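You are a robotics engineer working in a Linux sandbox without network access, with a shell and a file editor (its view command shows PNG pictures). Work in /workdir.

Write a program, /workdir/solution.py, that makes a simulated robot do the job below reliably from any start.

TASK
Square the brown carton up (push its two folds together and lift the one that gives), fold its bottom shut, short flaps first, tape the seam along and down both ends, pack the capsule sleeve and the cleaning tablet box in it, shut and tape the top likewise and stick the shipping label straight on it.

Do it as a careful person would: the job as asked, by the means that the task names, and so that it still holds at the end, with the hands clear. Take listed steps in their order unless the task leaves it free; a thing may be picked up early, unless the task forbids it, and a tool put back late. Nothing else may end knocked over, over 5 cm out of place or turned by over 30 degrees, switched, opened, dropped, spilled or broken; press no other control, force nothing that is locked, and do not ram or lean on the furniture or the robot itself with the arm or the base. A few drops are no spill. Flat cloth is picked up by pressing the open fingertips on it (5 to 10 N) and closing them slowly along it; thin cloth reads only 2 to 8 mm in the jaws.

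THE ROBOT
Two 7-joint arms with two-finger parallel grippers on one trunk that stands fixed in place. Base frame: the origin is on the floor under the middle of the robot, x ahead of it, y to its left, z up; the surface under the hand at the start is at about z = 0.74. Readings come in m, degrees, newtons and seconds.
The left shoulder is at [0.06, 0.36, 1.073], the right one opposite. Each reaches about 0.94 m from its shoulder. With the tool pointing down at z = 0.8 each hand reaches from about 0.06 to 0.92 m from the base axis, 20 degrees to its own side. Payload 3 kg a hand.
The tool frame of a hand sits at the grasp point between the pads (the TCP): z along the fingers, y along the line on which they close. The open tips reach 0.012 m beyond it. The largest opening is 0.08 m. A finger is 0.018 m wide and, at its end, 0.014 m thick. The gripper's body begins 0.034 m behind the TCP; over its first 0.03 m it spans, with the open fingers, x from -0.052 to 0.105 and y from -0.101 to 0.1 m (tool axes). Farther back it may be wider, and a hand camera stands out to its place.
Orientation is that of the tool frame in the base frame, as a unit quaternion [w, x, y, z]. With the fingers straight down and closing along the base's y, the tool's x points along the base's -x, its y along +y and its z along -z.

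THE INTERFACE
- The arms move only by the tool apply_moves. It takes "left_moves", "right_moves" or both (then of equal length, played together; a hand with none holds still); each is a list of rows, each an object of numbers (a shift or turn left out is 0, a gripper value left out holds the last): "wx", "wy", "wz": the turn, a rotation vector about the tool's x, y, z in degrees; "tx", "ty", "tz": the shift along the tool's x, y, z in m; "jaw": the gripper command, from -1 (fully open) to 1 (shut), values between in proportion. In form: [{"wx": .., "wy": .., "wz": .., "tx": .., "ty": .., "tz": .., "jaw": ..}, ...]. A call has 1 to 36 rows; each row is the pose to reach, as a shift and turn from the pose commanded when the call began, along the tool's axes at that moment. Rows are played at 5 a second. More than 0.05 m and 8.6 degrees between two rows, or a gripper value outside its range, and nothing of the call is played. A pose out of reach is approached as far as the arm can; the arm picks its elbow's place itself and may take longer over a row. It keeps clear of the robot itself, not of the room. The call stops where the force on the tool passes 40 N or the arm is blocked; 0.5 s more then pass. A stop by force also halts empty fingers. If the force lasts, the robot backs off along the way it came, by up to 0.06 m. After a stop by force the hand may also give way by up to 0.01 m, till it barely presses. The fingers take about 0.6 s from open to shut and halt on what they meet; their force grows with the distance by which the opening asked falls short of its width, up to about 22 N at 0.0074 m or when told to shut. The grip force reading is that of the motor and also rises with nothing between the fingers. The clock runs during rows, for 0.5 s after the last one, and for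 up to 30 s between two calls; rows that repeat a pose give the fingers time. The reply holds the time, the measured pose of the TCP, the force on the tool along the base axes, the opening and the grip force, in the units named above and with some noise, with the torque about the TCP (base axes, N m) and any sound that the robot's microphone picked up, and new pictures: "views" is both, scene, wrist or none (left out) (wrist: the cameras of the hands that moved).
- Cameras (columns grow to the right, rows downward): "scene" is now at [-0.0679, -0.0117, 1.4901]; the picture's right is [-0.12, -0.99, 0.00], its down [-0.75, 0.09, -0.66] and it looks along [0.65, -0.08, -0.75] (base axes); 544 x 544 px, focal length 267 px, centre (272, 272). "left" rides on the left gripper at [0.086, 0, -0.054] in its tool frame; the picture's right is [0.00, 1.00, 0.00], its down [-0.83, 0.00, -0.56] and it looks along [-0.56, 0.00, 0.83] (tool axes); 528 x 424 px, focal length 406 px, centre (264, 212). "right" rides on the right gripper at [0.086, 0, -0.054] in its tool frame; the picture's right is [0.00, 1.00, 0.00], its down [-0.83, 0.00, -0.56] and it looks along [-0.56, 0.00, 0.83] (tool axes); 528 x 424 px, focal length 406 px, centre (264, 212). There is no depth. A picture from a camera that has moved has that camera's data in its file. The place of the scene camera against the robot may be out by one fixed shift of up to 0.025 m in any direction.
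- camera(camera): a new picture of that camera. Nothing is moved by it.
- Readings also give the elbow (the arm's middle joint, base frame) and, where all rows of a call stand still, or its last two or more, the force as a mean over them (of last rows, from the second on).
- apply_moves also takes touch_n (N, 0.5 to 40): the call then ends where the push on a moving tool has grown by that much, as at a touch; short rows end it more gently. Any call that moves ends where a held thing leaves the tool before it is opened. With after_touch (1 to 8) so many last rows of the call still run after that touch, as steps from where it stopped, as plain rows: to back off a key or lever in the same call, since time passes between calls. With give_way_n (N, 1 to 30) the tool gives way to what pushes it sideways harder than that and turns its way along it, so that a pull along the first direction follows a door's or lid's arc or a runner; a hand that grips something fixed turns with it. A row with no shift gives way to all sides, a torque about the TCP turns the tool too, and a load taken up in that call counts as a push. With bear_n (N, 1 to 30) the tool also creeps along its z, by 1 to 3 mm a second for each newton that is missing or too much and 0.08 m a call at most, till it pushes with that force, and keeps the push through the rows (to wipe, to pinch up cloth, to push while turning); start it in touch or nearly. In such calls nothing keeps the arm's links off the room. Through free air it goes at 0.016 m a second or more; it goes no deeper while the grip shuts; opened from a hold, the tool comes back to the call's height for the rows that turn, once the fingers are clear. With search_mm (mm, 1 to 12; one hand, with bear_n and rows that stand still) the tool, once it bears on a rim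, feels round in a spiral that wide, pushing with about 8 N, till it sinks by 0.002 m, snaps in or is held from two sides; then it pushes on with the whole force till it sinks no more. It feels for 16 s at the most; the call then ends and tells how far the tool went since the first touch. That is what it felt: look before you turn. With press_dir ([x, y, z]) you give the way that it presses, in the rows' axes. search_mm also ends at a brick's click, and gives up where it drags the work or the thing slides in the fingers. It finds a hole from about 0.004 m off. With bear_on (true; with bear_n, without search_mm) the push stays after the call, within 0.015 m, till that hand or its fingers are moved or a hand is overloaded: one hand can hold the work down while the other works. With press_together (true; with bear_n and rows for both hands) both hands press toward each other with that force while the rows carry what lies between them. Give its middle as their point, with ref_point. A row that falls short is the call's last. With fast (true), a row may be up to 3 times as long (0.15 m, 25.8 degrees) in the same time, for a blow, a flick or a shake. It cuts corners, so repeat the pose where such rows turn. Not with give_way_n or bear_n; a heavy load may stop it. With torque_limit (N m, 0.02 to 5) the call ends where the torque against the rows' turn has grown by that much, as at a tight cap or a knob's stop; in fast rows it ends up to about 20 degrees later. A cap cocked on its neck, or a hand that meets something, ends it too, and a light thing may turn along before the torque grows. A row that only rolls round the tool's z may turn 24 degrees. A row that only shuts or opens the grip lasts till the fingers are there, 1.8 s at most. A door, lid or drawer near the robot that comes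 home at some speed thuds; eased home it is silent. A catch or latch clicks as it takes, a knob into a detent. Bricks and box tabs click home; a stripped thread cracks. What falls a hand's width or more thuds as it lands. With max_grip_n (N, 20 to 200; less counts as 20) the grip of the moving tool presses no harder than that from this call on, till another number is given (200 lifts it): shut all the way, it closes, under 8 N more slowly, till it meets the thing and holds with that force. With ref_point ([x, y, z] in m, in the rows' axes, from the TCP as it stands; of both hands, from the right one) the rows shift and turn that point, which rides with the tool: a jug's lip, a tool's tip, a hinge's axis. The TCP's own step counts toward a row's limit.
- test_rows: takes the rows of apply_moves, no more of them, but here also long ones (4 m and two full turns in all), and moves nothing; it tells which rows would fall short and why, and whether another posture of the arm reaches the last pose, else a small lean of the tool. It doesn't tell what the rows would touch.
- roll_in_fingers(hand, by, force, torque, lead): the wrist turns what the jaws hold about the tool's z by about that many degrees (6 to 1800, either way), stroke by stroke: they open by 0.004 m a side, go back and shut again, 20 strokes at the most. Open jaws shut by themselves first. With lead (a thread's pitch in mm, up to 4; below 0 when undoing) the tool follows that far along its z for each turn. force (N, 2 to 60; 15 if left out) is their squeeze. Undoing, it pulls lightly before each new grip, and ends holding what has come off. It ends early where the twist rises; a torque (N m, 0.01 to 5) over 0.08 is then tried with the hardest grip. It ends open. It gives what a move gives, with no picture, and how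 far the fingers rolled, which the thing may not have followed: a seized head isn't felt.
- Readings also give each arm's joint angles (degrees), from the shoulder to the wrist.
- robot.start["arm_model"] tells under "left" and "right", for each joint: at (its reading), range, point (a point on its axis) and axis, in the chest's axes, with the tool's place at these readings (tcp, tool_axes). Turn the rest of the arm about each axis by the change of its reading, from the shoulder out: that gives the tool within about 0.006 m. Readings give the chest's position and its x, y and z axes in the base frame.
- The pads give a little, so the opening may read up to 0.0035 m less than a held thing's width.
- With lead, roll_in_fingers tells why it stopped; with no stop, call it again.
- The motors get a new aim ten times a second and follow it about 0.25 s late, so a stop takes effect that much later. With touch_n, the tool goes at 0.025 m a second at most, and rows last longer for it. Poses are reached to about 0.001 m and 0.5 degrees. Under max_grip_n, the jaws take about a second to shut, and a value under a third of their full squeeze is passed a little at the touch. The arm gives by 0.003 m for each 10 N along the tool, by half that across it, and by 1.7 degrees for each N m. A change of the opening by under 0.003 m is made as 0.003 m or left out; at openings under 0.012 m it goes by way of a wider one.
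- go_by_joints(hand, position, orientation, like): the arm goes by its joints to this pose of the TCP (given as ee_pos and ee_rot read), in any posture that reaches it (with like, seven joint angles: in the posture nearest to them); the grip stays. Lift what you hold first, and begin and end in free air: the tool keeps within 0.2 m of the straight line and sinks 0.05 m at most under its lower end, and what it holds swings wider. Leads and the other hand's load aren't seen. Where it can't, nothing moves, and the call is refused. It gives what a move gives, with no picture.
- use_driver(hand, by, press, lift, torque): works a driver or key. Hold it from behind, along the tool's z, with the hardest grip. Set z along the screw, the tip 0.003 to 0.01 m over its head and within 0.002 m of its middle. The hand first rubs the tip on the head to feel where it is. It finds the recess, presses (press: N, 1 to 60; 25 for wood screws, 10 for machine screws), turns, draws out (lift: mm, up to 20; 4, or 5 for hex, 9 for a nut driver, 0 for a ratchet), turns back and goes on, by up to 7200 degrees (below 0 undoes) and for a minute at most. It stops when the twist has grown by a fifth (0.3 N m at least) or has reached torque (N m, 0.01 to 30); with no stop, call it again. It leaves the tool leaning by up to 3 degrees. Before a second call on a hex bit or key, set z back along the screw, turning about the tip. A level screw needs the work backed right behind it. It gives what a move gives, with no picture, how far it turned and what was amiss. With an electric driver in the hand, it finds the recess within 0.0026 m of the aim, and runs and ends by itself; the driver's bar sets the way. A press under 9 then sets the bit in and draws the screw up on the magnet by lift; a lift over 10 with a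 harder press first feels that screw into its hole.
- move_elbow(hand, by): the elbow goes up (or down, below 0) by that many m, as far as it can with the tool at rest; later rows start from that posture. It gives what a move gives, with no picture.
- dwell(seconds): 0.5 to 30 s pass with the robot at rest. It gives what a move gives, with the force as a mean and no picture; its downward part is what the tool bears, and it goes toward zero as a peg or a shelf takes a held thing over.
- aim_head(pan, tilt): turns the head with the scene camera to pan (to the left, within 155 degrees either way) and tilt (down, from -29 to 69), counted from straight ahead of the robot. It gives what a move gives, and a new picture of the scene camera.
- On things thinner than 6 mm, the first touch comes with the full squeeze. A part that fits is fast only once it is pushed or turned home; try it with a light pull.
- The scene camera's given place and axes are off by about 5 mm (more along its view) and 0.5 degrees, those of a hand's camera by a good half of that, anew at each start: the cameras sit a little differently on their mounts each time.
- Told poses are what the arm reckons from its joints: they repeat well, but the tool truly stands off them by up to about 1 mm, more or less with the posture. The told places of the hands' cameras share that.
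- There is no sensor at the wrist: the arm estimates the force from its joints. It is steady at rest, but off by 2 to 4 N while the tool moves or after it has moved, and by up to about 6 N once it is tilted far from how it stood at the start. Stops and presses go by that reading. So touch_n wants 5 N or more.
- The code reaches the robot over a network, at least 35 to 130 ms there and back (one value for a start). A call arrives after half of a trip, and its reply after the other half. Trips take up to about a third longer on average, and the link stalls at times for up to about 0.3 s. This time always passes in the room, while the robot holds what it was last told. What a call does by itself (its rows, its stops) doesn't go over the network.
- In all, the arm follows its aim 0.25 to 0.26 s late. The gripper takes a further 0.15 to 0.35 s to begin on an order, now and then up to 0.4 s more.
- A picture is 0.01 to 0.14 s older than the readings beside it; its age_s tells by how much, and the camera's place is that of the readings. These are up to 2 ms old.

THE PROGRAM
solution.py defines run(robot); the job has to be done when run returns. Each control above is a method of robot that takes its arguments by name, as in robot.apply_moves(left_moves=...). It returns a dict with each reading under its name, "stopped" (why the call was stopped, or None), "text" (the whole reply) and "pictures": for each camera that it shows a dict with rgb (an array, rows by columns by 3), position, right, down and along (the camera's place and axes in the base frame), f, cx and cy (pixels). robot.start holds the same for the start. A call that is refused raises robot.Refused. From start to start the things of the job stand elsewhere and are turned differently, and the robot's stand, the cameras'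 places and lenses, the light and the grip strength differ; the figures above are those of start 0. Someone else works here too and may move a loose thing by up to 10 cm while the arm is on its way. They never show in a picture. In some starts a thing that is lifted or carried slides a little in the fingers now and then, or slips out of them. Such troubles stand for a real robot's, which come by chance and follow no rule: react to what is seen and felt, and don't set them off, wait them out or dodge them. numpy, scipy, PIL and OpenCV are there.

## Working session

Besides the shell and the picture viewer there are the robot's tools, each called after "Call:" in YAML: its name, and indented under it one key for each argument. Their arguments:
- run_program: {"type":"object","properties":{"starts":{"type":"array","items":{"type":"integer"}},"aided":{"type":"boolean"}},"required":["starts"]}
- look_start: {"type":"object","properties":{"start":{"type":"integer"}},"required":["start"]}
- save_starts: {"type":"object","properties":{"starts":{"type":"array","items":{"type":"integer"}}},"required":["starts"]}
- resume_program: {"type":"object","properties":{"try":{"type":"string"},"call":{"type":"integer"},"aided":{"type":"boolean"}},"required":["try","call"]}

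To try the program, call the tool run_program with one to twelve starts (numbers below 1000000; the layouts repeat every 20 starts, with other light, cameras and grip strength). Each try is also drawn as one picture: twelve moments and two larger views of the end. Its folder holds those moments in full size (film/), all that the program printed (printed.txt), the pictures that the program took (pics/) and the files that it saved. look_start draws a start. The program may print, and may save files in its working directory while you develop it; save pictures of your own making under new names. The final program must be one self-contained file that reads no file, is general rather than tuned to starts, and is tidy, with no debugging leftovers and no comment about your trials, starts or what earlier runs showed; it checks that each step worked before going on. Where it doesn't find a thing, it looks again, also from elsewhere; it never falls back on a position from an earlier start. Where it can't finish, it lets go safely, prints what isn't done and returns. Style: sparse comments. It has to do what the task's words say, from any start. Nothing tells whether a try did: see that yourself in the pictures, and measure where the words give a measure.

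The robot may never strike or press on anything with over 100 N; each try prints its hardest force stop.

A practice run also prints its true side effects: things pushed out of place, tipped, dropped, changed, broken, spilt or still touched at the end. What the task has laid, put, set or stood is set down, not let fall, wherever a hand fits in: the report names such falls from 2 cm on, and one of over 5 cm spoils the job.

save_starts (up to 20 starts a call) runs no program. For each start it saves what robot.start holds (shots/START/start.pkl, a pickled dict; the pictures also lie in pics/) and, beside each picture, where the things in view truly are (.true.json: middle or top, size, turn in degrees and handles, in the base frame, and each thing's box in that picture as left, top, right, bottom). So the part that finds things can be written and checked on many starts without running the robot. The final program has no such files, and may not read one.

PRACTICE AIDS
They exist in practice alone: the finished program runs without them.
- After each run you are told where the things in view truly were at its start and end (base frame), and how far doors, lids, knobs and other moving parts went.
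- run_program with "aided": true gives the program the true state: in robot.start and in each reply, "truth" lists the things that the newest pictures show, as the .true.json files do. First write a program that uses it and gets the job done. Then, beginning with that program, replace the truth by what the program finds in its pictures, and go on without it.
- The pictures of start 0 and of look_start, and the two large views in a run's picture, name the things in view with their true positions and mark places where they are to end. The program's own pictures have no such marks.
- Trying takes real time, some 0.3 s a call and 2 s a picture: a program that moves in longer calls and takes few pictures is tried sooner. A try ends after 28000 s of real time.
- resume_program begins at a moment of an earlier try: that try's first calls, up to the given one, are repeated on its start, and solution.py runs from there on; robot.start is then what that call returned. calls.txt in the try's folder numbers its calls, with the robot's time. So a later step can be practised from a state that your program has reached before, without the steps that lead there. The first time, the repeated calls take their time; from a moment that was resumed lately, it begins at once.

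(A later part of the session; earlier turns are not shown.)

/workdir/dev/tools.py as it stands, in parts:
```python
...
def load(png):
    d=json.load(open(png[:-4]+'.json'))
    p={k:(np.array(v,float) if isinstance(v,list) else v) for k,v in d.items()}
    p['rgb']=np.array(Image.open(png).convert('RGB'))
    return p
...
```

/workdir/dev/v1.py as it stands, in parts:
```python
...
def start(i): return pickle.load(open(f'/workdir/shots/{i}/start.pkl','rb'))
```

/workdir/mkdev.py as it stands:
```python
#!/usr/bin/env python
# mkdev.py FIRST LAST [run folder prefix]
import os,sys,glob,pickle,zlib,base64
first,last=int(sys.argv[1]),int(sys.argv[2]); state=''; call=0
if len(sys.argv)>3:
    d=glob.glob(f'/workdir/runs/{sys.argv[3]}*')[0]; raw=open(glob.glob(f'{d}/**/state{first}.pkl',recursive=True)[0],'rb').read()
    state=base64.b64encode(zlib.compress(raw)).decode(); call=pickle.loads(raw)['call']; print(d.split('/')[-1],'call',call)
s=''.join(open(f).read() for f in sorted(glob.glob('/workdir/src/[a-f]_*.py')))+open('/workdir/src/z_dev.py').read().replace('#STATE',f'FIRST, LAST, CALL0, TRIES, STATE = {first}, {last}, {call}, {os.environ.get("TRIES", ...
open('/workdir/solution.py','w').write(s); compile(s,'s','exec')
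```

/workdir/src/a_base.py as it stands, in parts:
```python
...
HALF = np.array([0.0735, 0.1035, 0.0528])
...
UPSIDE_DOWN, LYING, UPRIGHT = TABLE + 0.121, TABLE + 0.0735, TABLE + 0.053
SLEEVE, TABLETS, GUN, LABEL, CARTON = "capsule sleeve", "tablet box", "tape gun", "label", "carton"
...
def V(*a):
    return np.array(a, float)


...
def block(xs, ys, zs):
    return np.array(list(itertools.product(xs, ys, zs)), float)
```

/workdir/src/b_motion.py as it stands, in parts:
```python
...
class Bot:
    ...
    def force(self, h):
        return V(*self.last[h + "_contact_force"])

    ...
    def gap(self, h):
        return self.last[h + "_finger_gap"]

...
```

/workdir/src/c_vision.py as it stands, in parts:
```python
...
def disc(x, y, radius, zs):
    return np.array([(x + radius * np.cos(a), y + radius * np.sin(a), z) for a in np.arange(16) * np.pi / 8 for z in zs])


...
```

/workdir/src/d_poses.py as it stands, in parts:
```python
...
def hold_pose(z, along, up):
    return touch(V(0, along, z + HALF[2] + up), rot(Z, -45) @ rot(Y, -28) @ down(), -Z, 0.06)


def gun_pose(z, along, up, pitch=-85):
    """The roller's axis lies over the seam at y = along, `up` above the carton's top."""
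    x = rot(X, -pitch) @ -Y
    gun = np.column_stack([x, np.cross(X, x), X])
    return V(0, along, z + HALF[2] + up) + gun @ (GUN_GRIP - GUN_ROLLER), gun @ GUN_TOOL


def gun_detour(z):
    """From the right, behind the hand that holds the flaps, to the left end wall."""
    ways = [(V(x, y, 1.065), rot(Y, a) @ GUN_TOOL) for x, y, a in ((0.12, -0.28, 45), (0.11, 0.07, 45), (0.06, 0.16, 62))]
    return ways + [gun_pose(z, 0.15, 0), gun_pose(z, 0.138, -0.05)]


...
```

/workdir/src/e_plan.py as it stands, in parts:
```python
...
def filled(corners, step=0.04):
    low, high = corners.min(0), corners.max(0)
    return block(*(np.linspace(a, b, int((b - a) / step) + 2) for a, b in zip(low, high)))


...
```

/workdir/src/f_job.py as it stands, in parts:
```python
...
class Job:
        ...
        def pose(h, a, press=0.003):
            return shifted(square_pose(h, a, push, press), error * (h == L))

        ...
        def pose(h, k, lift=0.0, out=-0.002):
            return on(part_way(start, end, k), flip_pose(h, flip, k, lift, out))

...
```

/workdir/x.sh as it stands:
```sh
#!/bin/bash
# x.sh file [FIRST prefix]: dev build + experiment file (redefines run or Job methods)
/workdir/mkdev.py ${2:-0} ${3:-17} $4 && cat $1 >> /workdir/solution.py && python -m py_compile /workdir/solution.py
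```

```bash
cd /workdir && cat runs/094_start112/log.txt | tail -60 | cut -c1-220; ls runs/094_start112/pics | tail -30
```

```text
  cap 0.694 -0.049 [-76.2] m0.83 err 1 -0 -0.2 
  take left [  0.69  -0.05 -76.22] 28 0 0.0044 [   0.4     0.26 -120.  ]
  confirm cap [ 0 -2 0] 0.9727
  grip 0.0391 17.3000
2 lay the carton ready t79 c36
  car 0.504 -0.051 [10.2] m0.97 err 1 -2 0.3 bb0 bt0 bw178 lb0 lt0 lw2
3 square the carton up t82 c38
  confirm car [18 0 0] 0.7475
  ! 44 stopped in row 14 (left hand): the force on the tool changed by as much as was asked; the commanded 
  table 0.0010 stopped in row 14 (left hand): the force
  push 0.0210 [-2 19 0]
  J 62 l -128 33 138 156 10 38 -75 > 31 -11 -3 132 13 70 19 low 0.86 lamp 0.06
  car 0.503 -0.045 [10.3  0. ] m0.95 err 1 0 -0.1 bb0 bt0 bw91 lb0 lt-0 lw89
4 stand it on its top t157 c64
  squeeze [-1 3 -1] [ 1 -3 -1]
  down [0 4 1] [-1 -5 0]
  MOVED carton calls 63 74 t189 [ 0.502 -0.041  0.742] [ 0.358 -0.092  0.861] tcp 0.38>0.34
  car 0.430 -0.099 [-3.] m0.79 err 2 -0 -0.8 bb0 bw93 lb0 lw87
5 fold the bottom's short  t189 c74
  J 77 r 1 -40 -17 156 -12 64 -7 > 2 -30 -4 158 40 58 -21 low 1.00 lamp 0.95
  bent [ 0 -4 4] [1 2 4]
  car 0.431 -0.100 [-2.   0.9] m0.89 err 2 -1 -0.0 bb0 bw92 lb91 lw88
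6 fold the bottom's long f t245 c88
  J 90 l 46 -4 3 125 17 64 38 > 48 -40 -2 167 -32 38 67 low 1.02 lamp 0.14
  bent [-4 1 5] [ 4 -2 6]
  car 0.432 -0.099 [-2.3] m0.93 err 2 -0 -0.0 bb52 bw93 lb91 lw87
7 tape the bottom t299 c101
  J 103 l 45 -3 4 124 17 65 37 > -2 -42 2 158 2 64 -1 low 1.04 lamp 0.10
  tap 0.523 -0.449 [-0.4] m0.84 err 1 1 0.6 
  J 109 l -2 -42 2 158 2 64 -1 > 60 -32 -32 158 -19 24 -2 low 1.04 lamp 0.17
  hold [ 0 -2 7]
  confirm tap [-2 0 0] 0.8376
  roll [ 0.104 -0.05 ] [-1 5 -1] heard: rip
  roll [0.106 0.014] [ 0 2 -1] heard: ripheard: rip
  SLID 124 gun [-40.  17.  13.] [-39.  26.  11.] 77.0 88
  roll [0.068 0.01 ] [-1 6 10] heard: ripheard: rip
  SLID 126 gun [-39.  26.  11.] [-43.  21.   9.] -4.0 85
  SLID 127 gun [-43.  21.   9.] [-45.  32.   6.] 77.0 82
  roll [  0  0 -141] [-1 8 4] heard: ripheard: rip
  SLID 128 gun [-45.  32.   6.] [-52.  27.   2.] 70.0 80
  SLID 129 gun [-52.  27.   2.] [-55.  23.   1.] 67.0 79
  SLID 130 gun [-55.  23.   1.] [-59.  15.  -2.] 61.0 77
  roll [  0  0 -141] [ 0 -1 2] heard: ripheard: ripheard: snap
  roll [  0  0 -141] [-1 -2 0] heard: ripheard: ripheard: snap
  SLID 133 gun [-59.  15.  -2.] [-54.  17.  30.] 0.0 8
  ! 134 stopped in row 8 (right hand): the force on the tool changed by as much as was asked; the commanded 
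  SLID 134 gun [-54.  17.  30.] [-58.  17.  22.] 0.0 0
8 turn the carton upright t383 c136
  J 139 l 81 -4 -34 140 -7 16 6 > 37 -22 -5 142 12 68 24 low 1.01 lamp 0.13
  car 0.464 -0.041 [-19.5] m0.39 err -4 -7 -68.9 bb-38 bt-0 bw88 lb91 lw92
  car 0.466 -0.039 [47.] m0.49 err -2 -5 -2.4 bb-38 bt-0 bw88 lb91 lw92
  J 151 l 17 -43 -16 158 -12 65 10 > 2 -13 -3 133 6 75 -7 low 1.04 lamp 0.03
  J 156 r -19 -38 2 156 1 63 -18 > 16 -8 -9 128 8 74 1 low 1.04 lamp 0.95
FAILED 8 c158 ['turn_upright', 'locate', 'search'] the carton wasn't found
[(array([0.38, 0.36, 1.06]), [-0.2, -41.5, 0.2, 158.0, 0.2, 63.7, -0.1]), (array([ 0.577, -0.096,  1.058]), [23.4, 12.5, -0.1, 102.7, 12.4, 76.0, 15.4])]
  J 162 l 0 -42 0 158 0 64 0 > 37 -22 -5 142 12 69 24 low 1.05 lamp 0.13
  car 0.465 -0.041 [-19.2] m0.39 err -4 -7 -68.6 bb-38 bt-0 bw88 lb91 lw92
  J 172 l 17 -43 -16 158 -12 65 11 > 2 -13 -3 133 6 75 -7 low 1.04 lamp 0.03
FAILED 8 c177 ['turn_upright', 'locate', 'search'] the carton wasn't found
[(array([0.38, 0.36, 1.06]), [0.1, -41.8, -0.1, 158.2, -0.1, 63.5, -0.1]), (array([ 0.578, -0.095,  1.058]), [23.4, 12.5, 0.0, 102.7, 12.1, 75.6, 15.7])]
135_right.json
135_right.png
146_right.json
146_right.png
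174_left.json
174_left.png
176_left.json
176_left.png
178_left.json
178_left.png
182_right.json
182_right.png
187_left.json
187_left.png
192_right.json
192_right.png
193_scene.json
193_scene.png
198_left.json
198_left.png
200_left.json
200_left.png
203_right.json
203_right.png
209_left.json
209_left.png
212_right.json
212_right.png
213_scene.json
213_scene.png
```

View /workdir/runs/094_start103/film.png

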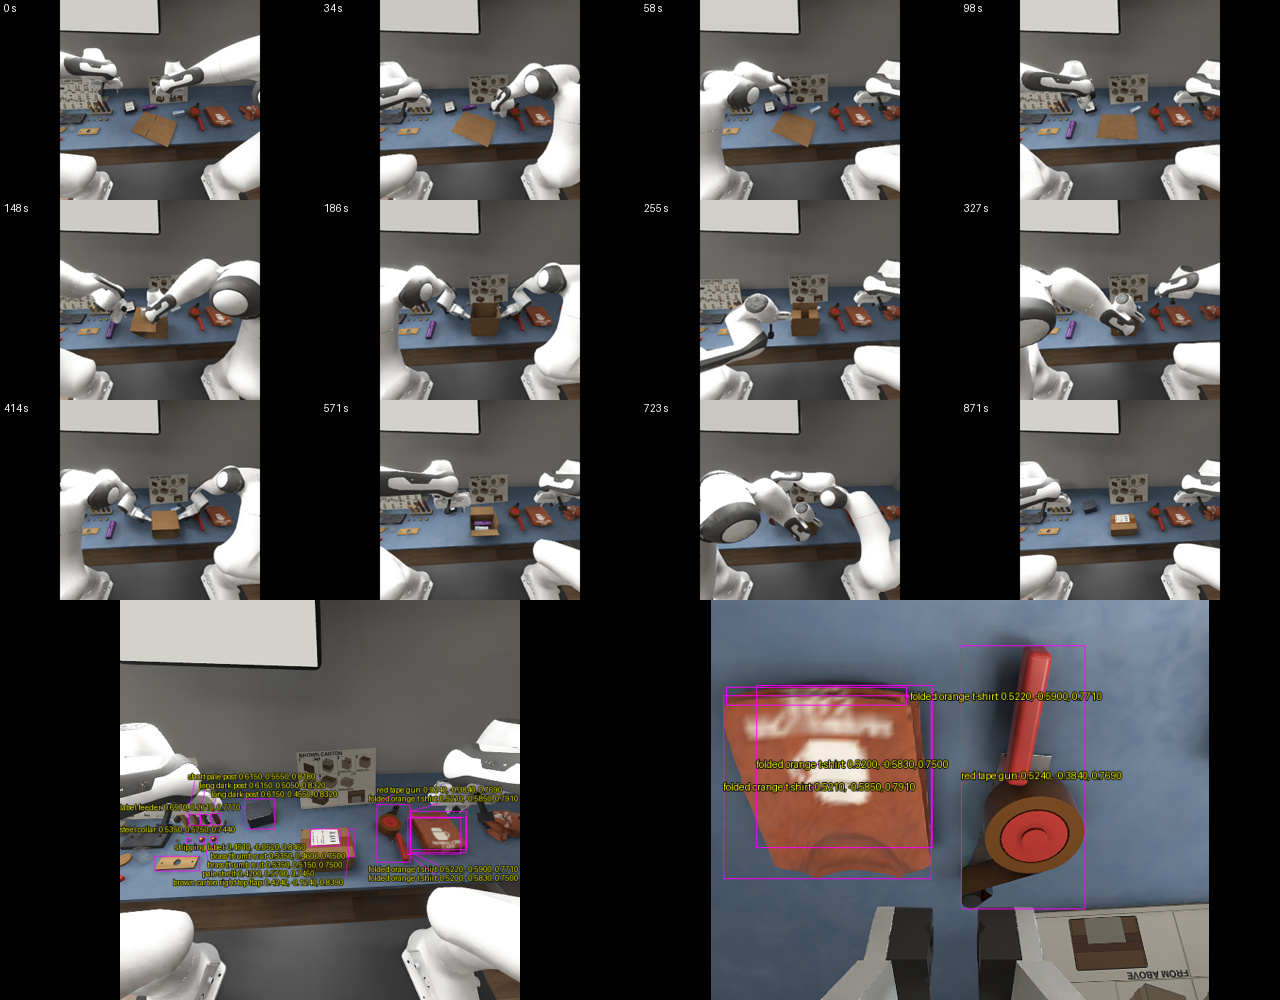

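```bash
cd /workdir && for s in 103 106 117; do echo == $s; grep -A14 -E "^(7|14) tape" runs/094_start$s/log.txt | grep -v " J " | cut -c1-120; done; sed -n 112,137p runs/094_start112/calls.txt | cut -c1-260; ls runs/094_start112 runs/094_start112/film
```

```text
== 103
7 tape the bottom t306 c106
  tap 0.425 -0.393 [-4.2] m0.84 err -1 -1 -0.2 
  hold [ 4 -3 8]
  confirm tap [-0.75  0.  -0.375] 0.8062
  roll [ 0.104 -0.05 ] [0 6 0] 
  roll [0.106 0.014] [ 0 -2 -1] heard: rip, rip
  roll [0.068 0.01 ] [-1 2 11] heard: rip, ripheard: rip, rip
  roll [  0  0 -141] [-1 0 5] : rip, ripheard: rip, rip, rip, rip, rip
  roll [  0  0 -141] [-1 -5 1] : rip, rip, rip, rip, ripheard: rip, rip
  roll [  0  0 -141] [ 0.6 0.3 -1.1]  rip, rip, ripheard: rip, ripheard: snap
8 turn the carton upright t387 c139
  car 0.423 -0.065 [-2.6] m0.92 err -0 0 -0.3 bb90 bw93 lb92 lw87
  squeeze [1 4 2] [ 0 -4 -1]
--
14 tape the top t685 c244
  tap 0.427 -0.394 [-4.2] m0.85 err -1 -0 -0.2 
  hold [-2 0 6]
  confirm tap [ 0.75 -0.75  0.375] 0.8231
  roll [ 0.104 -0.05 ] [1 7 1] heard: rip, snap, rip
  roll [0.106 0.014] [-1 -1 -2] ard: rip, snap, ripheard: snap, rip, rip
  roll [0.068 0.01 ] [1 1 7]  ripheard: snap, rip, ripheard: rip, rip
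  roll [  0  0 -141] [0 1 5] : rip, ripheard: rip, rip, rip, rip, rip
  roll [  0  0 -141] [ 0 -4 2]  rip, rip, ripheard: rip, rip, snap, rip
  roll [  0  0 -141] [-0.5 0.6 0.7] ripheard: rip, rip, snap, ripheard: snap
15 stick the label on t768 c279
  car 0.421 -0.058 [0.5] m0.92 err -1 0 -0.3 bb90 bt90 bw90 lb90 lt90 lw90
== 106
7 tape the bottom t316 c106
  tap 0.491 -0.443 [-0.4] m0.88 err -0 -0 -0.4 
  hold [-3 1 10]
  confirm tap [0. 0. 0.] 0.8098
  roll [ 0.104 -0.05 ] [0 2 1] heard: rip
  roll [0.106 0.014] [ 0 -2 -1] heard: ripheard: rip
  roll [0.068 0.01 ] [ 1 0 12] heard: ripheard: ripheard: rip, rip
  roll [  0  0 -141] [ 1 -1 4] : rip, ripheard: rip, rip, rip, rip, rip
  roll [  0  0 -141] [-2 -8 3] : rip, rip, rip, rip, ripheard: rip, rip
  roll [  0  0 -141] [ 0 -3 1]  rip, rip, ripheard: rip, ripheard: snap
8 turn the carton upright t398 c139
  car 0.437 -0.125 [-1.8] m0.94 err 3 1 -0.4 bb90 bw93 lb92 lt-0 lw87
  squeeze [-2 3 0] [-1 -4 1]
--
14 tape the top t693 c232
  tap 0.493 -0.442 [0.1] m0.88 err -0 0 0.1 
  hold [-2 1 5]
  confirm tap [0. 0. 0.] 0.7673
  roll [ 0.104 -0.05 ] [-1 6 0] rd: rip, snap, rip, snap, rip, snap, rip
  roll [0.106 0.014] [-3 1 -2] nap, rip, snap, ripheard: snap, rip, rip
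  roll [0.068 0.01 ] [-4 4 12]  ripheard: snap, rip, ripheard: rip, rip
  roll [  0  0 -141] [-3 0 7] : rip, ripheard: rip, rip, rip, rip, rip
  roll [  0  0 -141] [-3 -5 0]  rip, rip, ripheard: rip, rip, snap, rip
  roll [  0  0 -141] [-4 1 -1] ripheard: rip, rip, snap, ripheard: snap
15 stick the label on t778 c267
  car 0.437 -0.119 [-0.9] m0.95 err 2 -0 0.3 bb90 bt90 bw90 lb90 lt90 lw90
== 117
7 tape the bottom t286 c94
  tap 0.487 -0.398 [-3.2] m0.87 err -2 1 -0.2 
  hold [-2 1 9]
  confirm tap [-2 0 0] 0.7312
  roll [ 0.104 -0.05 ] [1 7 0] 
  roll [0.106 0.014] [ 0 -2 -2] heard: rip, rip
  roll [0.068 0.01 ] [ 0 2 11] heard: rip, ripheard: rip, rip
  roll [  0  0 -141] [0 0 6] : rip, ripheard: rip, rip, rip, rip, rip
  roll [  0  0 -141] [ 0 -8 2] : rip, rip, rip, rip, ripheard: rip, rip
  roll [  0  0 -141] [-1.1 0.3 0.8]  rip, rip, ripheard: rip, ripheard: snap
8 turn the carton upright t368 c127
  car 0.432 -0.103 [-1.5] m0.93 err 2 1 -0.1 bb90 bw93 lb92 lt-0 lw87
  squeeze [-1 6 -1] [ 0 -5 -2]
--
14 tape the top t661 c226
  tap 0.488 -0.397 [-3.1] m0.88 err -2 1 -0.1 
  hold [ 0 -2 7]
  confirm tap [-2 0 0] 0.7938
  roll [ 0.104 -0.05 ] [-1 6 0] heard: rip, snap, rip
  roll [0.106 0.014] [ 0 -2 -2] ard: rip, snap, ripheard: snap, rip, rip
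  roll [0.068 0.01 ] [ 0 1 12]  ripheard: snap, rip, ripheard: rip, rip
  roll [  0  0 -141] [-1 -1 4] : rip, ripheard: rip, rip, rip, rip, rip
  roll [  0  0 -141] [-2 -8 1]  rip, rip, ripheard: rip, rip, snap, rip
  roll [  0  0 -141] [-2 0 0] ripheard: rip, rip, snap, ripheard: snap
15 stick the label on t745 c261
  car 0.437 -0.098 [2.3] m0.93 err 1 0 0.6 bb90 bt90 bw90 lb90 lt90 lw90
112 319.0 s apply_moves
113 320.8 s apply_moves
114 323.2 s apply_moves
115 325.2 s apply_moves
116 325.3 s camera
117 327.9 s apply_moves
118 330.1 s apply_moves
119 332.5 s apply_moves
120 338.1 s apply_moves
121 339.7 s apply_moves
122 342.5 s apply_moves
123 346.1 s apply_moves
124 349.2 s apply_moves
125 350.8 s apply_moves
126 352.4 s apply_moves
127 358.6 s apply_moves
128 360.6 s apply_moves
129 361.8 s apply_moves
130 365.8 s apply_moves
131 369.5 s apply_moves
132 371.3 s apply_moves
133 375.7 s apply_moves
134 378.3 s apply_moves
135 380.5 s apply_moves
136 382.9 s apply_moves
137 385.1 s apply_moves
runs/094_start112:
calls.txt
film
film.png
log.txt
pics
printed.txt
solution.py
state0.pkl
state1.pkl
state2.pkl
state3.pkl
state4.pkl
state5.pkl
state6.pkl
state7.pkl
state8.pkl

runs/094_start112/film:
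00_0s.png
01_17s.png
02_45s.png
03_67s.png
04_92s.png
05_113s.png
06_166s.png
07_199s.png
08_286s.png
09_338s.png
10_414s.png
11_441s.png
```

View /workdir/runs/094_start112/film.png

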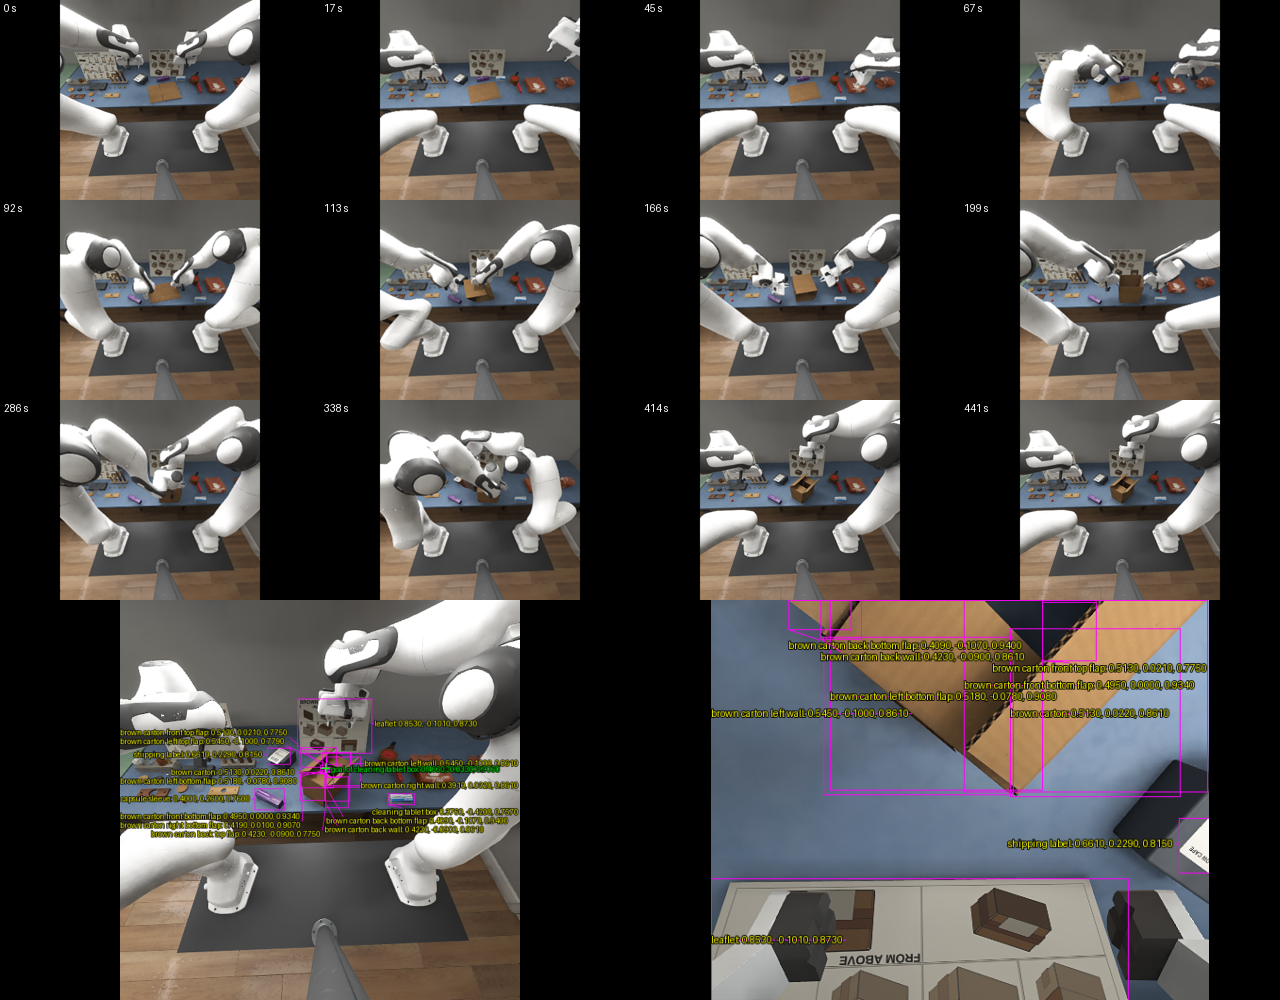

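```bash
cd /workdir && head -22 runs/094_start112/log.txt | cut -c1-160; python - <<'EOF'
import json,glob
t=json.load(open(glob.glob('shots/12/pics/*scene.true.json')[0]))
for x in (t if isinstance(t,list) else t['things']):
    if 'gun' in x['name']: print(x)
EOF
cat > dev/e1.py <<'EOF'

_take = Bot.take
def take(self, reply, touching=False):
    _take(self, reply, touching)
    job = self.robot.job
    if R in job.held and job.held[R][0] == GUN:
        r = self.robot.r.camera(camera="scene")
        self.robot.r.camera(camera="right")
        for t in r["truth"]:
            if t["name"] == "red tape gun":
                p, K = self.pose(R)
                h, c = K.T @ (V(*t["handles"][0]) - p), K.T @ (V(*t["centre"]) - p)
                print("   G", self.robot.n, (1000 * h).round(), (1000 * c).round(), "gap %.4f f %.1f" % (self.gap(R), reply["right_finger_force"]), V(*reply["right_ft_torque"]).round(2), self.force(R).round(), [l for l in reply["text"].split("\n") if "heard" in l])
Bot.take = take
EOF
TRIES=1 ./x.sh dev/e1.py 7 8 094_start112
```

```text
0 look the table over t0 c0
  lens 0.8281 [-0.028 0.347] 0.9833 [3 0 5]
  lens 0.8039 [0.178 0.403] 0.9785 [-2 3 -7]
  edge 0.330 bench [ 0.43 -0.1  -2.  ] flat [ 0.504 -0.052 10.25 ]
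1 make room t9 c8
  tab 0.696 -0.268 [-85.6] m0.98 err 1 1 0.4 
  take right [ 0.7  -0.27 94.41] 0 -14 0.0088 [ 0.38 -0.42 90.  ]
  confirm tab [-0.75 0.75 0. ] 0.9914
  grip 0.0468 22.1000
  ! 18 stopped in row 5 (right hand): the force on the tool changed by as much as was asked; the commanded 
  SLID 19 tab [-0. -1. 13.] [-0. -4. 18.] 90.0 0
  J 22 r 4 -40 -15 160 -11 59 88 > -16 -38 -2 156 -1 62 -16 low 1.02 lamp 0.95
  J 25 l -1 -42 1 158 1 64 -1 > 30 0 -5 123 13 68 15 low 1.01 lamp 0.04
  cap 0.694 -0.049 [-76.2] m0.83 err 1 -0 -0.2 
  take left [  0.69  -0.05 -76.22] 28 0 0.0044 [   0.4     0.26 -120.  ]
  confirm cap [ 0 -2 0] 0.9727
  grip 0.0391 17.3000
2 lay the carton ready t79 c36
  car 0.504 -0.051 [10.2] m0.97 err 1 -2 0.3 bb0 bt0 bw178 lb0 lt0 lw2
3 square the carton up t82 c38
  confirm car [18 0 0] 0.7475
  ! 44 stopped in row 14 (left hand): the force on the tool changed by as much as was asked; the commanded 
094_start112 call 101
```

Call:
resume_program:
  try: "094_start112"
  call: 101
  aided: true

```text
start 112: the program ran to its end; ended at 386 s after 69 calls; force stops 0; side effects: none; picture: runs/095_start112/film.png
truly, at the start (base frame, m): brown carton middle [0.491, 0.02, 0.742], turned -80.0 degrees; capsule sleeve middle [0.693, -0.049, 0.76], turned -76.0 degrees; brown carton inside top [0.447, 0.013, 0.813], turned -80.0 degrees; cleaning tablet box middle [0.695, -0.269, 0.757], turned 94.0 degrees; shipping label middle [0.661, 0.229, 0.815], turned -123.0 degrees; brown carton right top flap middle [0.601, -0.133, 0.744], turned to -0.0 degrees (shut 90.0, open 0.0); brown carton back top flap middle [0.6, -0.103, 0.751], turned to 0.0 degrees (shut 90.0, open 0.0); brown carton back wall middle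 [0.515, -0.118, 0.751], turned to 178.0 degrees (shut 90.0, open 0.0); red tape gun middle [0.616, -0.435, 0.769], turned -1.0 degrees; label feeder middle [0.683, 0.214, 0.777], turned -123.0 degrees; long dark post middle [0.665, 0.405, 0.832], turned -90.0 degrees; leaflet middle [0.853, -0.101, 0.873], turned -92.0 degrees; brown carton back bottom flap middle [0.43, -0.132, 0.751], turned to 0.0 degrees (shut 90.0, open 0.0); long dark post middle [0.665, 0.455, 0.832], turned -90.0 degrees; brown carton left top flap middle [0.567, 0.064, 0.748], turned to 0.0 degrees (shut 90.0, open 0.0); brown carton left wall middle [0.485, 0.05, 0.748], turned to 2.0 degrees (shut 90.0, open 0.0)
truly, at the end (base frame, m): brown carton middle [0.36, -0.091, 0.861], turned -92.0 degrees; capsule sleeve middle [0.4, 0.26, 0.76], turned -120.0 degrees; brown carton inside top [0.432, -0.093, 0.906], turned -92.0 degrees; cleaning tablet box middle [0.376, -0.42, 0.757], turned 90.0 degrees; shipping label middle [0.661, 0.229, 0.815], turned -123.0 degrees; brown carton left bottom flap middle [0.433, -0.03, 0.908], turned to 91.1 degrees (shut 90.0, open 0.0); brown carton front bottom flap middle [0.396, -0.092, 0.912], turned to 90.3 degrees (shut 90.0, open 0.0); brown carton back bottom flap middle [0.468, -0.101, 0.912], turned to 90.4 degrees (shut 90.0, open 0.0); brown carton right bottom flap middle [0.431, -0.163, 0.907], turned to 91.7 degrees (shut 90.0, open 0.0); brown carton left wall middle [0.436, 0.005, 0.861], turned to 87.5 degrees (shut 90.0, open 0.0); brown carton back wall middle [0.503, -0.102, 0.861], turned to 92.5 degrees (shut 90.0, open 0.0); red tape gun middle [0.618, -0.433, 0.769], turned -1.0 degrees; brown carton back top flap middle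 [0.502, -0.102, 0.775], turned to 1.6 degrees (shut 90.0, open 0.0); brown carton front top flap middle [0.36, -0.091, 0.775], turned to 0.2 degrees (shut 90.0, open 0.0); folded orange t-shirt middle [0.572, -0.635, 0.791], turned -90.0 degrees; folded orange t-shirt middle [0.572, -0.64, 0.771], turned -89.0 degrees
truly, parts that move: brown carton right top flap turns from 90 (shut) to 0 (open) degrees: -0 at the start, -0 to -0 on the way, 0 at the end; brown carton back top flap turns from 90 (shut) to 0 (open) degrees: 0 at the start, 0 to 1.8 on the way, 1.6 at the end; brown carton back wall turns from 90 (shut) to 0 (open) degrees: 178 at the start, 47.6 to 178 on the way, 92.5 at the end; brown carton back bottom flap turns from 90 (shut) to 0 (open) degrees: 0 at the start, 0 to 90.4 on the way, 90.4 at the end; brown carton left top flap turns from 90 (shut) to 0 (open) degrees: 0 at the start, 0 to 0 on the way, -0 at the end; brown carton left wall turns from 90 (shut) to 0 (open) degrees: 2 at the start, 2 to 132.4 on the way, 87.5 at the end; brown carton front top flap turns from 90 (shut) to 0 (open) degrees: 0 at the start, 0 to 2.3 on the way, 0.2 at the end; brown carton left bottom flap turns from 90 (shut) to 0 (open) degrees: 0 at the start, 0 to 150.3 on the way, 91.1 at the end
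7 tape the bottom t0 c101
  tap 0.523 -0.449 [-0.7] m0.83 err 1 1 0.3 
  hold [0 0 8]
  confirm tap [-1 -1 0] 0.8331
   G 119 [ 48.  -0. -16.] [-41.  17.  13.] gap 0.0221 f 22.8 [ 0.12  0.21 -0.08] [-1. -1. -3.] []
   G 120 [ 47.  -1. -15.] [-42.  17.  14.] gap 0.0221 f 22.4 [ 0.08 -0.44 -0.42] [-2. -0. -3.] []
   G 121 [ 47.  -1. -16.] [-41.  17.  13.] gap 0.0221 f 22.9 [ 0.1  -0.49 -0.47] [-1. -1. -2.] []
   G 122 [ 47.  -2. -16.] [-41.  18.  13.] gap 0.0227 f 23.2 [ 0.79 -0.53 -0.31] [-1.  5. -1.] ['heard: rip']
  roll [ 0.104 -0.05 ] [0 7 0] heard: rip
   G 123 [ 46.  -0. -16.] [-42.  17.  13.] gap 0.0221 f 23.3 [ 0.01 -0.34 -0.46] [-1.  0. -3.] ['heard: rip']
  roll [0.106 0.014] [ 0 1 -1] heard: ripheard: rip
   G 124 [ 47.  -0. -15.] [-43.  17.  13.] gap 0.0221 f 23.3 [-0.33 -0.34 -0.46] [-1.  0.  7.] ['heard: rip, rip']
  roll [0.068 0.01 ] [0 1 9] heard: ripheard: ripheard: rip, rip
   G 125 [ 47.  -0. -15.] [-43.  17.  13.] gap 0.0221 f 23.1 [-0.31 -0.33 -0.45] [-1.  0.  7.] []
   G 126 [ 47.  -0. -15.] [-42.  17.  13.] gap 0.0221 f 23.4 [-0.38 -0.35 -0.35] [1. 1. 7.] []
   G 127 [ 47.  -0. -15.] [-42.  18.  13.] gap 0.0221 f 22.9 [ 0.45 -0.56 -0.33] [-1.  1.  4.] ['heard: rip, rip, rip, rip, rip']
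  roll [  0  0 -141] [0 2 5] : rip, ripheard: rip, rip, rip, rip, rip
   G 128 [ 47.   0. -15.] [-42.  18.  13.] gap 0.0221 f 23.1 [ 0.43 -0.51 -0.39] [0. 0. 3.] []
   G 129 [ 47.   0. -15.] [-42.  18.  13.] gap 0.0221 f 22.9 [ 0.52 -0.53 -0.49] [ 1. -0.  3.] []
   G 130 [ 47.   1. -15.] [-43.  15.  13.] gap 0.0223 f 22.6 [-0.76 -0.27 -0.58] [-0. -5. -1.] ['heard: rip']
  roll [  0  0 -141] [ 1 -4 1] heard: rip, rip, rip, rip, ripheard: rip
   G 131 [ 47.   0. -15.] [-42.  16.  13.] gap 0.0223 f 22.9 [-0.49 -0.28 -0.48] [-1. -0. -2.] ['heard: snap']
  roll [  0  0 -141] [ 0.1 0.7 -0.8]  rip, rip, rip, ripheard: ripheard: snap
   G 132 [ 47.   0. -15.] [-43.  16.  14.] gap 0.0223 f 22.6 [-0.34 -0.39 -0.39] [-2. -1. -2.] []
   G 133 [ 47.   0. -16.] [-43.  17.  14.] gap 0.0221 f 22.5 [ 0.01  0.34 -0.13] [ 1. -0. -3.] []
   G 134 [ 47.  -0. -16.] [-42.  16.  14.] gap 0.0221 f 22.4 [ 0.05  0.3  -0.24] [ 1.  0. -3.] []
   G 135 [ 47.  -0. -15.] [-43.  17.  14.] gap 0.0460 f 0.0 [ 0.22  0.16 -0.21] [ 1. -0.  1.] []
END 8
```

```bash
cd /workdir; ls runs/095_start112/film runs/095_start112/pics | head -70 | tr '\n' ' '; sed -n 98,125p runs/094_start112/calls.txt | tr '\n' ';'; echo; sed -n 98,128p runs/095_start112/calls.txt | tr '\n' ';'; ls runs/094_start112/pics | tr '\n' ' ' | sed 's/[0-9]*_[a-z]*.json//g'
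```

```text
runs/095_start112/film: 00_0s.png 01_27s.png 02_50s.png 03_92s.png 04_139s.png 05_177s.png 06_248s.png 07_319s.png 08_343s.png 09_363s.png 10_374s.png 11_386s.png  runs/095_start112/pics: 130_left.json 130_left.png 136_right.json 136_right.png 147_right.json 147_right.png 151_scene.json 151_scene.png 152_right.json 152_right.png 154_scene.json 154_scene.png 155_right.json 155_right.png 157_scene.json 157_scene.png 158_right.json 158_right.png 160_scene.json 160_scene.png 161_right.json 161_right.png 163_scene.json 163_scene.png 164_right.json 164_right.png 166_scene.json 166_scene.png 167_right.json 167_right.png 169_scene.json 169_scene.png 170_right.json 170_right.png 172_scene.json 172_scene.png 173_right.json 173_right.png 175_scene.json 175_scene.png 176_right.json 176_right.png 178_scene.json 178_scene.png 179_right.json 179_right.png 181_scene.json 181_scene.png 182_right.json 182_right.png 184_scene.json 184_scene.png 185_right.json 185_right.png 187_scene.json 98 290.4 s apply_moves;99 296.2 s apply_moves;100 299.2 s apply_moves;101 299.3 s camera;102 301.0 s apply_moves;103 303.3 s go_by_joints;104 304.5 s apply_moves;105 306.7 s apply_moves;106 306.8 s camera;107 309.1 s apply_moves;108 310.3 s apply_moves;109 312.8 s go_by_joints;110 315.2 s apply_moves;111 316.6 s apply_moves;112 319.0 s apply_moves;113 320.8 s apply_moves;114 323.2 s apply_moves;115 325.2 s apply_moves;116 325.3 s camera;117 327.9 s apply_moves;118 330.1 s apply_moves;119 332.5 s apply_moves;120 338.1 s apply_moves;121 339.7 s apply_moves;122 342.5 s apply_moves;123 346.1 s apply_moves;124 349.2 s apply_moves;125 350.8 s apply_moves;
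98 290.4 s apply_moves;99 296.2 s apply_moves;100 299.2 s apply_moves;101 299.3 s camera;102 301.0 s apply_moves;103 303.2 s go_by_joints;104 304.4 s apply_moves;105 306.7 s apply_moves;106 306.8 s camera;107 309.1 s apply_moves;108 310.2 s apply_moves;109 312.8 s go_by_joints;110 315.2 s apply_moves;111 316.7 s apply_moves;112 319.1 s apply_moves;113 320.9 s apply_moves;114 323.3 s apply_moves;115 325.3 s apply_moves;116 325.4 s camera;117 328.1 s apply_moves;118 330.2 s apply_moves;119 332.6 s apply_moves;120 332.7 s camera;121 332.8 s camera;122 338.4 s apply_moves;123 338.5 s camera;124 338.6 s camera;125 340.2 s apply_moves;126 340.3 s camera;127 340.4 s camera;128 343.2 s apply_moves; 000_left.png  000_right.png  000_scene.png  005_left.png  006_right.png  008_left.png  009_right.png  014_right.png  017_right.png  035_left.png  038_left.png  050_left.png  055_left.png  084_left.png  097_left.png  113_left.png  129_left.png  135_right.png  146_right.png  174_left.png  176_left.png  178_left.png  182_right.png  187_left.png  192_right.png  193_scene.png  198_left.png  200_left.png  203_right.png  209_left.png  212_right.png  213_scene.png 
```

View /workdir/runs/094_start112/film/09_338s.png

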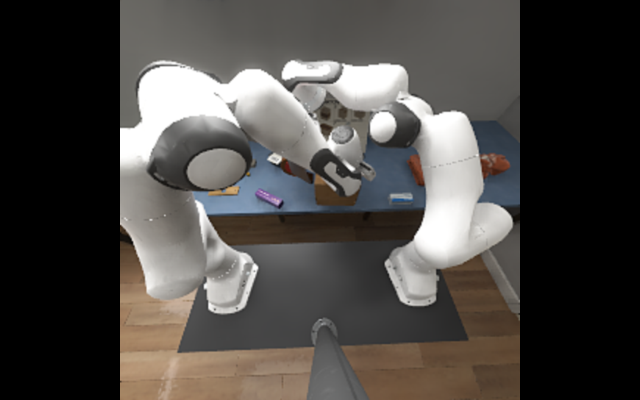

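```bash
cd /workdir && cat > dev/e2.py <<'EOF'

def run(robot):
    print(robot.start["text"][:900])
    bot = Bot(robot)
    for cam in ("scene", "left", "right"):
        r = robot.camera(camera=cam)
        for t in r["truth"]:
            if cam == "scene" and "carton" in t["name"] or "gun" in t["name"]:
                print(cam, t["name"], t["centre"], t.get("yaw"), t.get("tilt"), t.get("now"), t.get("handles"))
EOF
./x.sh dev/e2.py
```

```text
(no output)
```

Call:
resume_program:
  try: "094_start112"
  call: 123
  aided: true

```text
start 112: the program ran to its end; ended at 346 s after 3 calls; force stops 0; side effects: order carton back bottom is still touched; order carton front bottom is still touched; tape gun is still touched; picture: runs/096_start112/film.png
truly, at the start (base frame, m): brown carton middle [0.491, 0.02, 0.742], turned -80.0 degrees; capsule sleeve middle [0.693, -0.049, 0.76], turned -76.0 degrees; brown carton inside top [0.447, 0.013, 0.813], turned -80.0 degrees; cleaning tablet box middle [0.695, -0.269, 0.757], turned 94.0 degrees; shipping label middle [0.661, 0.229, 0.815], turned -123.0 degrees; brown carton right top flap middle [0.601, -0.133, 0.744], turned to -0.0 degrees (shut 90.0, open 0.0); brown carton back top flap middle [0.6, -0.103, 0.751], turned to 0.0 degrees (shut 90.0, open 0.0); brown carton back wall middle [0.515, -0.118, 0.751], turned to 178.0 degrees (shut 90.0, open 0.0); red tape gun middle [0.616, -0.435, 0.769], turned -1.0 degrees; label feeder middle [0.683, 0.214, 0.777], turned -123.0 degrees; long dark post middle [0.665, 0.405, 0.832], turned -90.0 degrees; leaflet middle [0.853, -0.101, 0.873], turned -92.0 degrees; brown carton back bottom flap middle [0.43, -0.132, 0.751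], turned to 0.0 degrees (shut 90.0, open 0.0); long dark post middle [0.665, 0.455, 0.832], turned -90.0 degrees; brown carton left top flap middle [0.567, 0.064, 0.748], turned to 0.0 degrees (shut 90.0, open 0.0); brown carton left wall middle [0.485, 0.05, 0.748], turned to 2.0 degrees (shut 90.0, open 0.0)
truly, at the end (base frame, m): brown carton middle [0.36, -0.081, 0.861], turned -93.0 degrees; capsule sleeve middle [0.4, 0.26, 0.76], turned -120.0 degrees; cleaning tablet box middle [0.376, -0.42, 0.757], turned 90.0 degrees; shipping label middle [0.661, 0.229, 0.815], turned -123.0 degrees; red tape gun middle [0.44, 0.074, 1.065], turned -19.0 degrees; brown carton front bottom flap middle [0.394, -0.083, 0.922], turned to 73.8 degrees (shut 90.0, open 0.0); brown carton front top flap middle [0.36, -0.081, 0.775], turned to 0.3 degrees (shut 90.0, open 0.0); leaflet middle [0.853, -0.101, 0.873], turned -92.0 degrees; label feeder middle [0.683, 0.214, 0.777], turned -123.0 degrees
truly, parts that move: brown carton right top flap turns from 90 (shut) to 0 (open) degrees: -0 at the start, -0 to -0 on the way, 0 at the end; brown carton back top flap turns from 90 (shut) to 0 (open) degrees: 0 at the start, 0 to 1.6 on the way, 1.4 at the end; brown carton back wall turns from 90 (shut) to 0 (open) degrees: 178 at the start, 92.8 to 178 on the way, 92.8 at the end; brown carton back bottom flap turns from 90 (shut) to 0 (open) degrees: 0 at the start, 0 to 90.4 on the way, 90.3 at the end; brown carton left top flap turns from 90 (shut) to 0 (open) degrees: 0 at the start, 0 to 0 on the way, 0 at the end; brown carton left wall turns from 90 (shut) to 0 (open) degrees: 2 at the start, 2 to 87.2 on the way, 87.2 at the end; brown carton front bottom flap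 turns from 90 (shut) to 0 (open) degrees: 52.4 at the start, 52.4 to 76.2 on the way, 73.8 at the end; brown carton left bottom flap turns from 90 (shut) to 0 (open) degrees: 91.1 at the start, 91.1 to 91.1 on the way, 91.1 at the end
time_s: 346.1
left_ee_pos: [0.4314, -0.1668, 0.9284]
left_ee_rot: [0.224, 0.389, 0.888, -0.099]
left_contact_force: [0.4, -3.2, 9.1]
left_ft_torque: [-0.11, 0.04, -0.05]
left_finger_gap: 0.0609
left_finger_force: 1.7
left_joint angles: [71.3, 20.9, -15.7, 125.8, 5.0, 6.2, 5.8]
left_elbow: [0.1409, 0.1901, 1.34]
right_ee_pos: [0.439, 0.0571, 1.1091]
right_ee_rot: [-0.59, 0.037, 0.806, -0.019]
right_contact_force: [-0.4, 2.4, -2.6]
right_ft_torque: [0.36, -0.55, -0.51]
right_finger_gap: 0.0231
right_finger_force: 23.1
right_joint angles: [18.5, 41.6, 21.7, 67.8, 36.2, 127.5, 55.8]
right_elbow: [0.3039, -0.2461, 1.2591]
right joints allow a turn about the tool's z of: [70.0, -310.0]
chest position: [-0.0001, 0.0001, 1.0729]
chest axes: [[1.0, 0.0, 0.0], [0.0, 1.0, 0.0], [0.0, 0.0, 1.0]]
head pan, tilt: [-1.7, 56.6]
heard: rip
scene brown carton [0.36, -0.081, 0.861] -93.0 90 None None
scene brown carton right bottom flap [0.43, -0.155, 0.907] None None 91.7 [[0.41, -0.125, 0.906]]
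scene red tape gun [0.44, 0.074, 1.065] -19.0 89 None [[0.439, 0.057, 1.159]]
scene brown carton back bottom flap [0.468, -0.094, 0.912] None None 90.3 [[0.439, -0.125, 0.912]]
scene brown carton front bottom flap [0.394, -0.083, 0.922] None None 73.8 [[0.422, -0.052, 0.93]]
scene brown carton back wall [0.503, -0.096, 0.861] None None 92.8 None
scene brown carton left bottom flap [0.434, -0.022, 0.908] None None 91.1 [[0.453, -0.052, 0.907]]
scene brown carton right top flap [0.426, -0.19, 0.779] None None 0.0 [[0.426, -0.19, 0.752]]
scene brown carton back top flap [0.502, -0.096, 0.775] None None 1.4 [[0.502, -0.096, 0.748]]
scene brown carton front top flap [0.36, -0.081, 0.775] None None 0.3 [[0.361, -0.081, 0.748]]
scene brown carton left wall [0.437, 0.013, 0.861] None None 87.2 None
left red tape gun [0.44, 0.074, 1.065] -19.0 89 None [[0.439, 0.057, 1.159]]
right red tape gun [0.44, 0.074, 1.065] -19.0 89 None [[0.439, 0.057, 1.159]]
```

```bash
cd /workdir; grep -h -E "MOVED|slipped|left the" runs/09[3-4]*/log.txt | cut -c1-150 | grep -v carton; cd dev && cat > m5.py <<'EOF'
from m1 import *
from scipy.spatial import cKDTree
def hp(pose):
    pts=np.vstack([filled(block((-0.022,0.022),(-0.103,0.103),(-0.034,-0.11)),0.01),filled(block((0.08,0.108),(-0.013,0.013),(-0.05,-0.082)),0.01),disc(0,0,0.055,np.arange(-0.29,-0.11,0.01))])
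    return pose[0]+pts@pose[1].T
z=UPSIDE_DOWN
for along in (-0.065,-0.05,-0.04):
    T=cKDTree(hp(hold_pose(z,along,-0.004)))
    out=[]
    for p in gun_detour(z)+[gun_pose(z,HALF[1],0.014),gun_pose(z,HALF[1]-0.035,0.0095)]:
        out.append(T.query(hp(p))[0].min())
    print(along,np.round(out,3))
print(hold_pose(z,-0.05,0), gun_pose(z,HALF[1]-0.035,0.0095))
EOF
python m5.py; cd ..; grep -A12 "^15" runs/094_start106/log.txt | cut -c1-200
```

```text
  MOVED leaflet calls 222 279 t799 [ 0.81  -0.038  0.873] [0.728 0.71  0.873] tcp 0.23>0.40
-0.065 [0.174 0.071 0.069 0.08  0.044 0.056 0.047]
-0.05 [0.184 0.067 0.065 0.072 0.033 0.053 0.044]
-0.04 [0.191 0.065 0.064 0.066 0.027 0.05  0.043]
(array([ 0.002, -0.052,  0.929]), array([[-0.624,  0.707,  0.332],
       [ 0.624,  0.707, -0.332],
       [-0.469,  0.   , -0.883]])) (array([0.   , 0.117, 1.105]), array([[-0.301,  0.   , -0.954],
       [ 0.083,  0.996, -0.026],
       [ 0.95 , -0.087, -0.3  ]]))
15 stick the label on t778 c267
  car 0.437 -0.119 [-0.9] m0.95 err 2 -0 0.3 bb90 bt90 bw90 lb90 lt90 lw90
  J 272 l 58 3 -8 116 17 66 38 > 7 -27 -1 150 8 70 -1 low 1.01 lamp 0.07
  lab 0.419 0.272 [-39.7] m0.93 err 3 0 -0.7 
  peel right 58
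  J 277 r -26 -38 8 155 6 63 -22 > 56 -12 1 141 -36 61 -153 low 1.01 lamp 0.13
  ! 278 right hand out of reach, approached as far as the arm can: row 8 (row 8: the arm would meet the other arm; short by 0.022 m and 0.0 degrees)
FAILED 15 c278 ['stick_label', 'take_label', 'enter', 'move_all', 'play'] the right arm fell short
[(array([0.42, 0.54, 1.06]), [-8.3, -25.8, -17.3, 145.5, -8.6, 59.6, -19.5]), (array([0.367, 0.292, 1.03 ]), [67.3, 44.2, 9.4, 60.5, -35.3, 90.8, -151.1])]
  MOVED leaflet calls 222 279 t799 [ 0.81  -0.038  0.873] [0.728 0.71  0.873] tcp 0.23>0.40
  ! 280 left hand out of reach, approached as far as the arm can: row 2 (row 2: the arm would meet the other arm; short by 0.025 m and 0.0 degrees)
  J 282 r 67 44 9 60 -35 91 -151 > -16 -38 -2 156 -1 62 -16 low 1.01 lamp -0.02
  J 285 l -30 -31 9 150 5 60 -25 > 37 -19 -5 140 12 68 22 low 1.04 lamp 0.09
```

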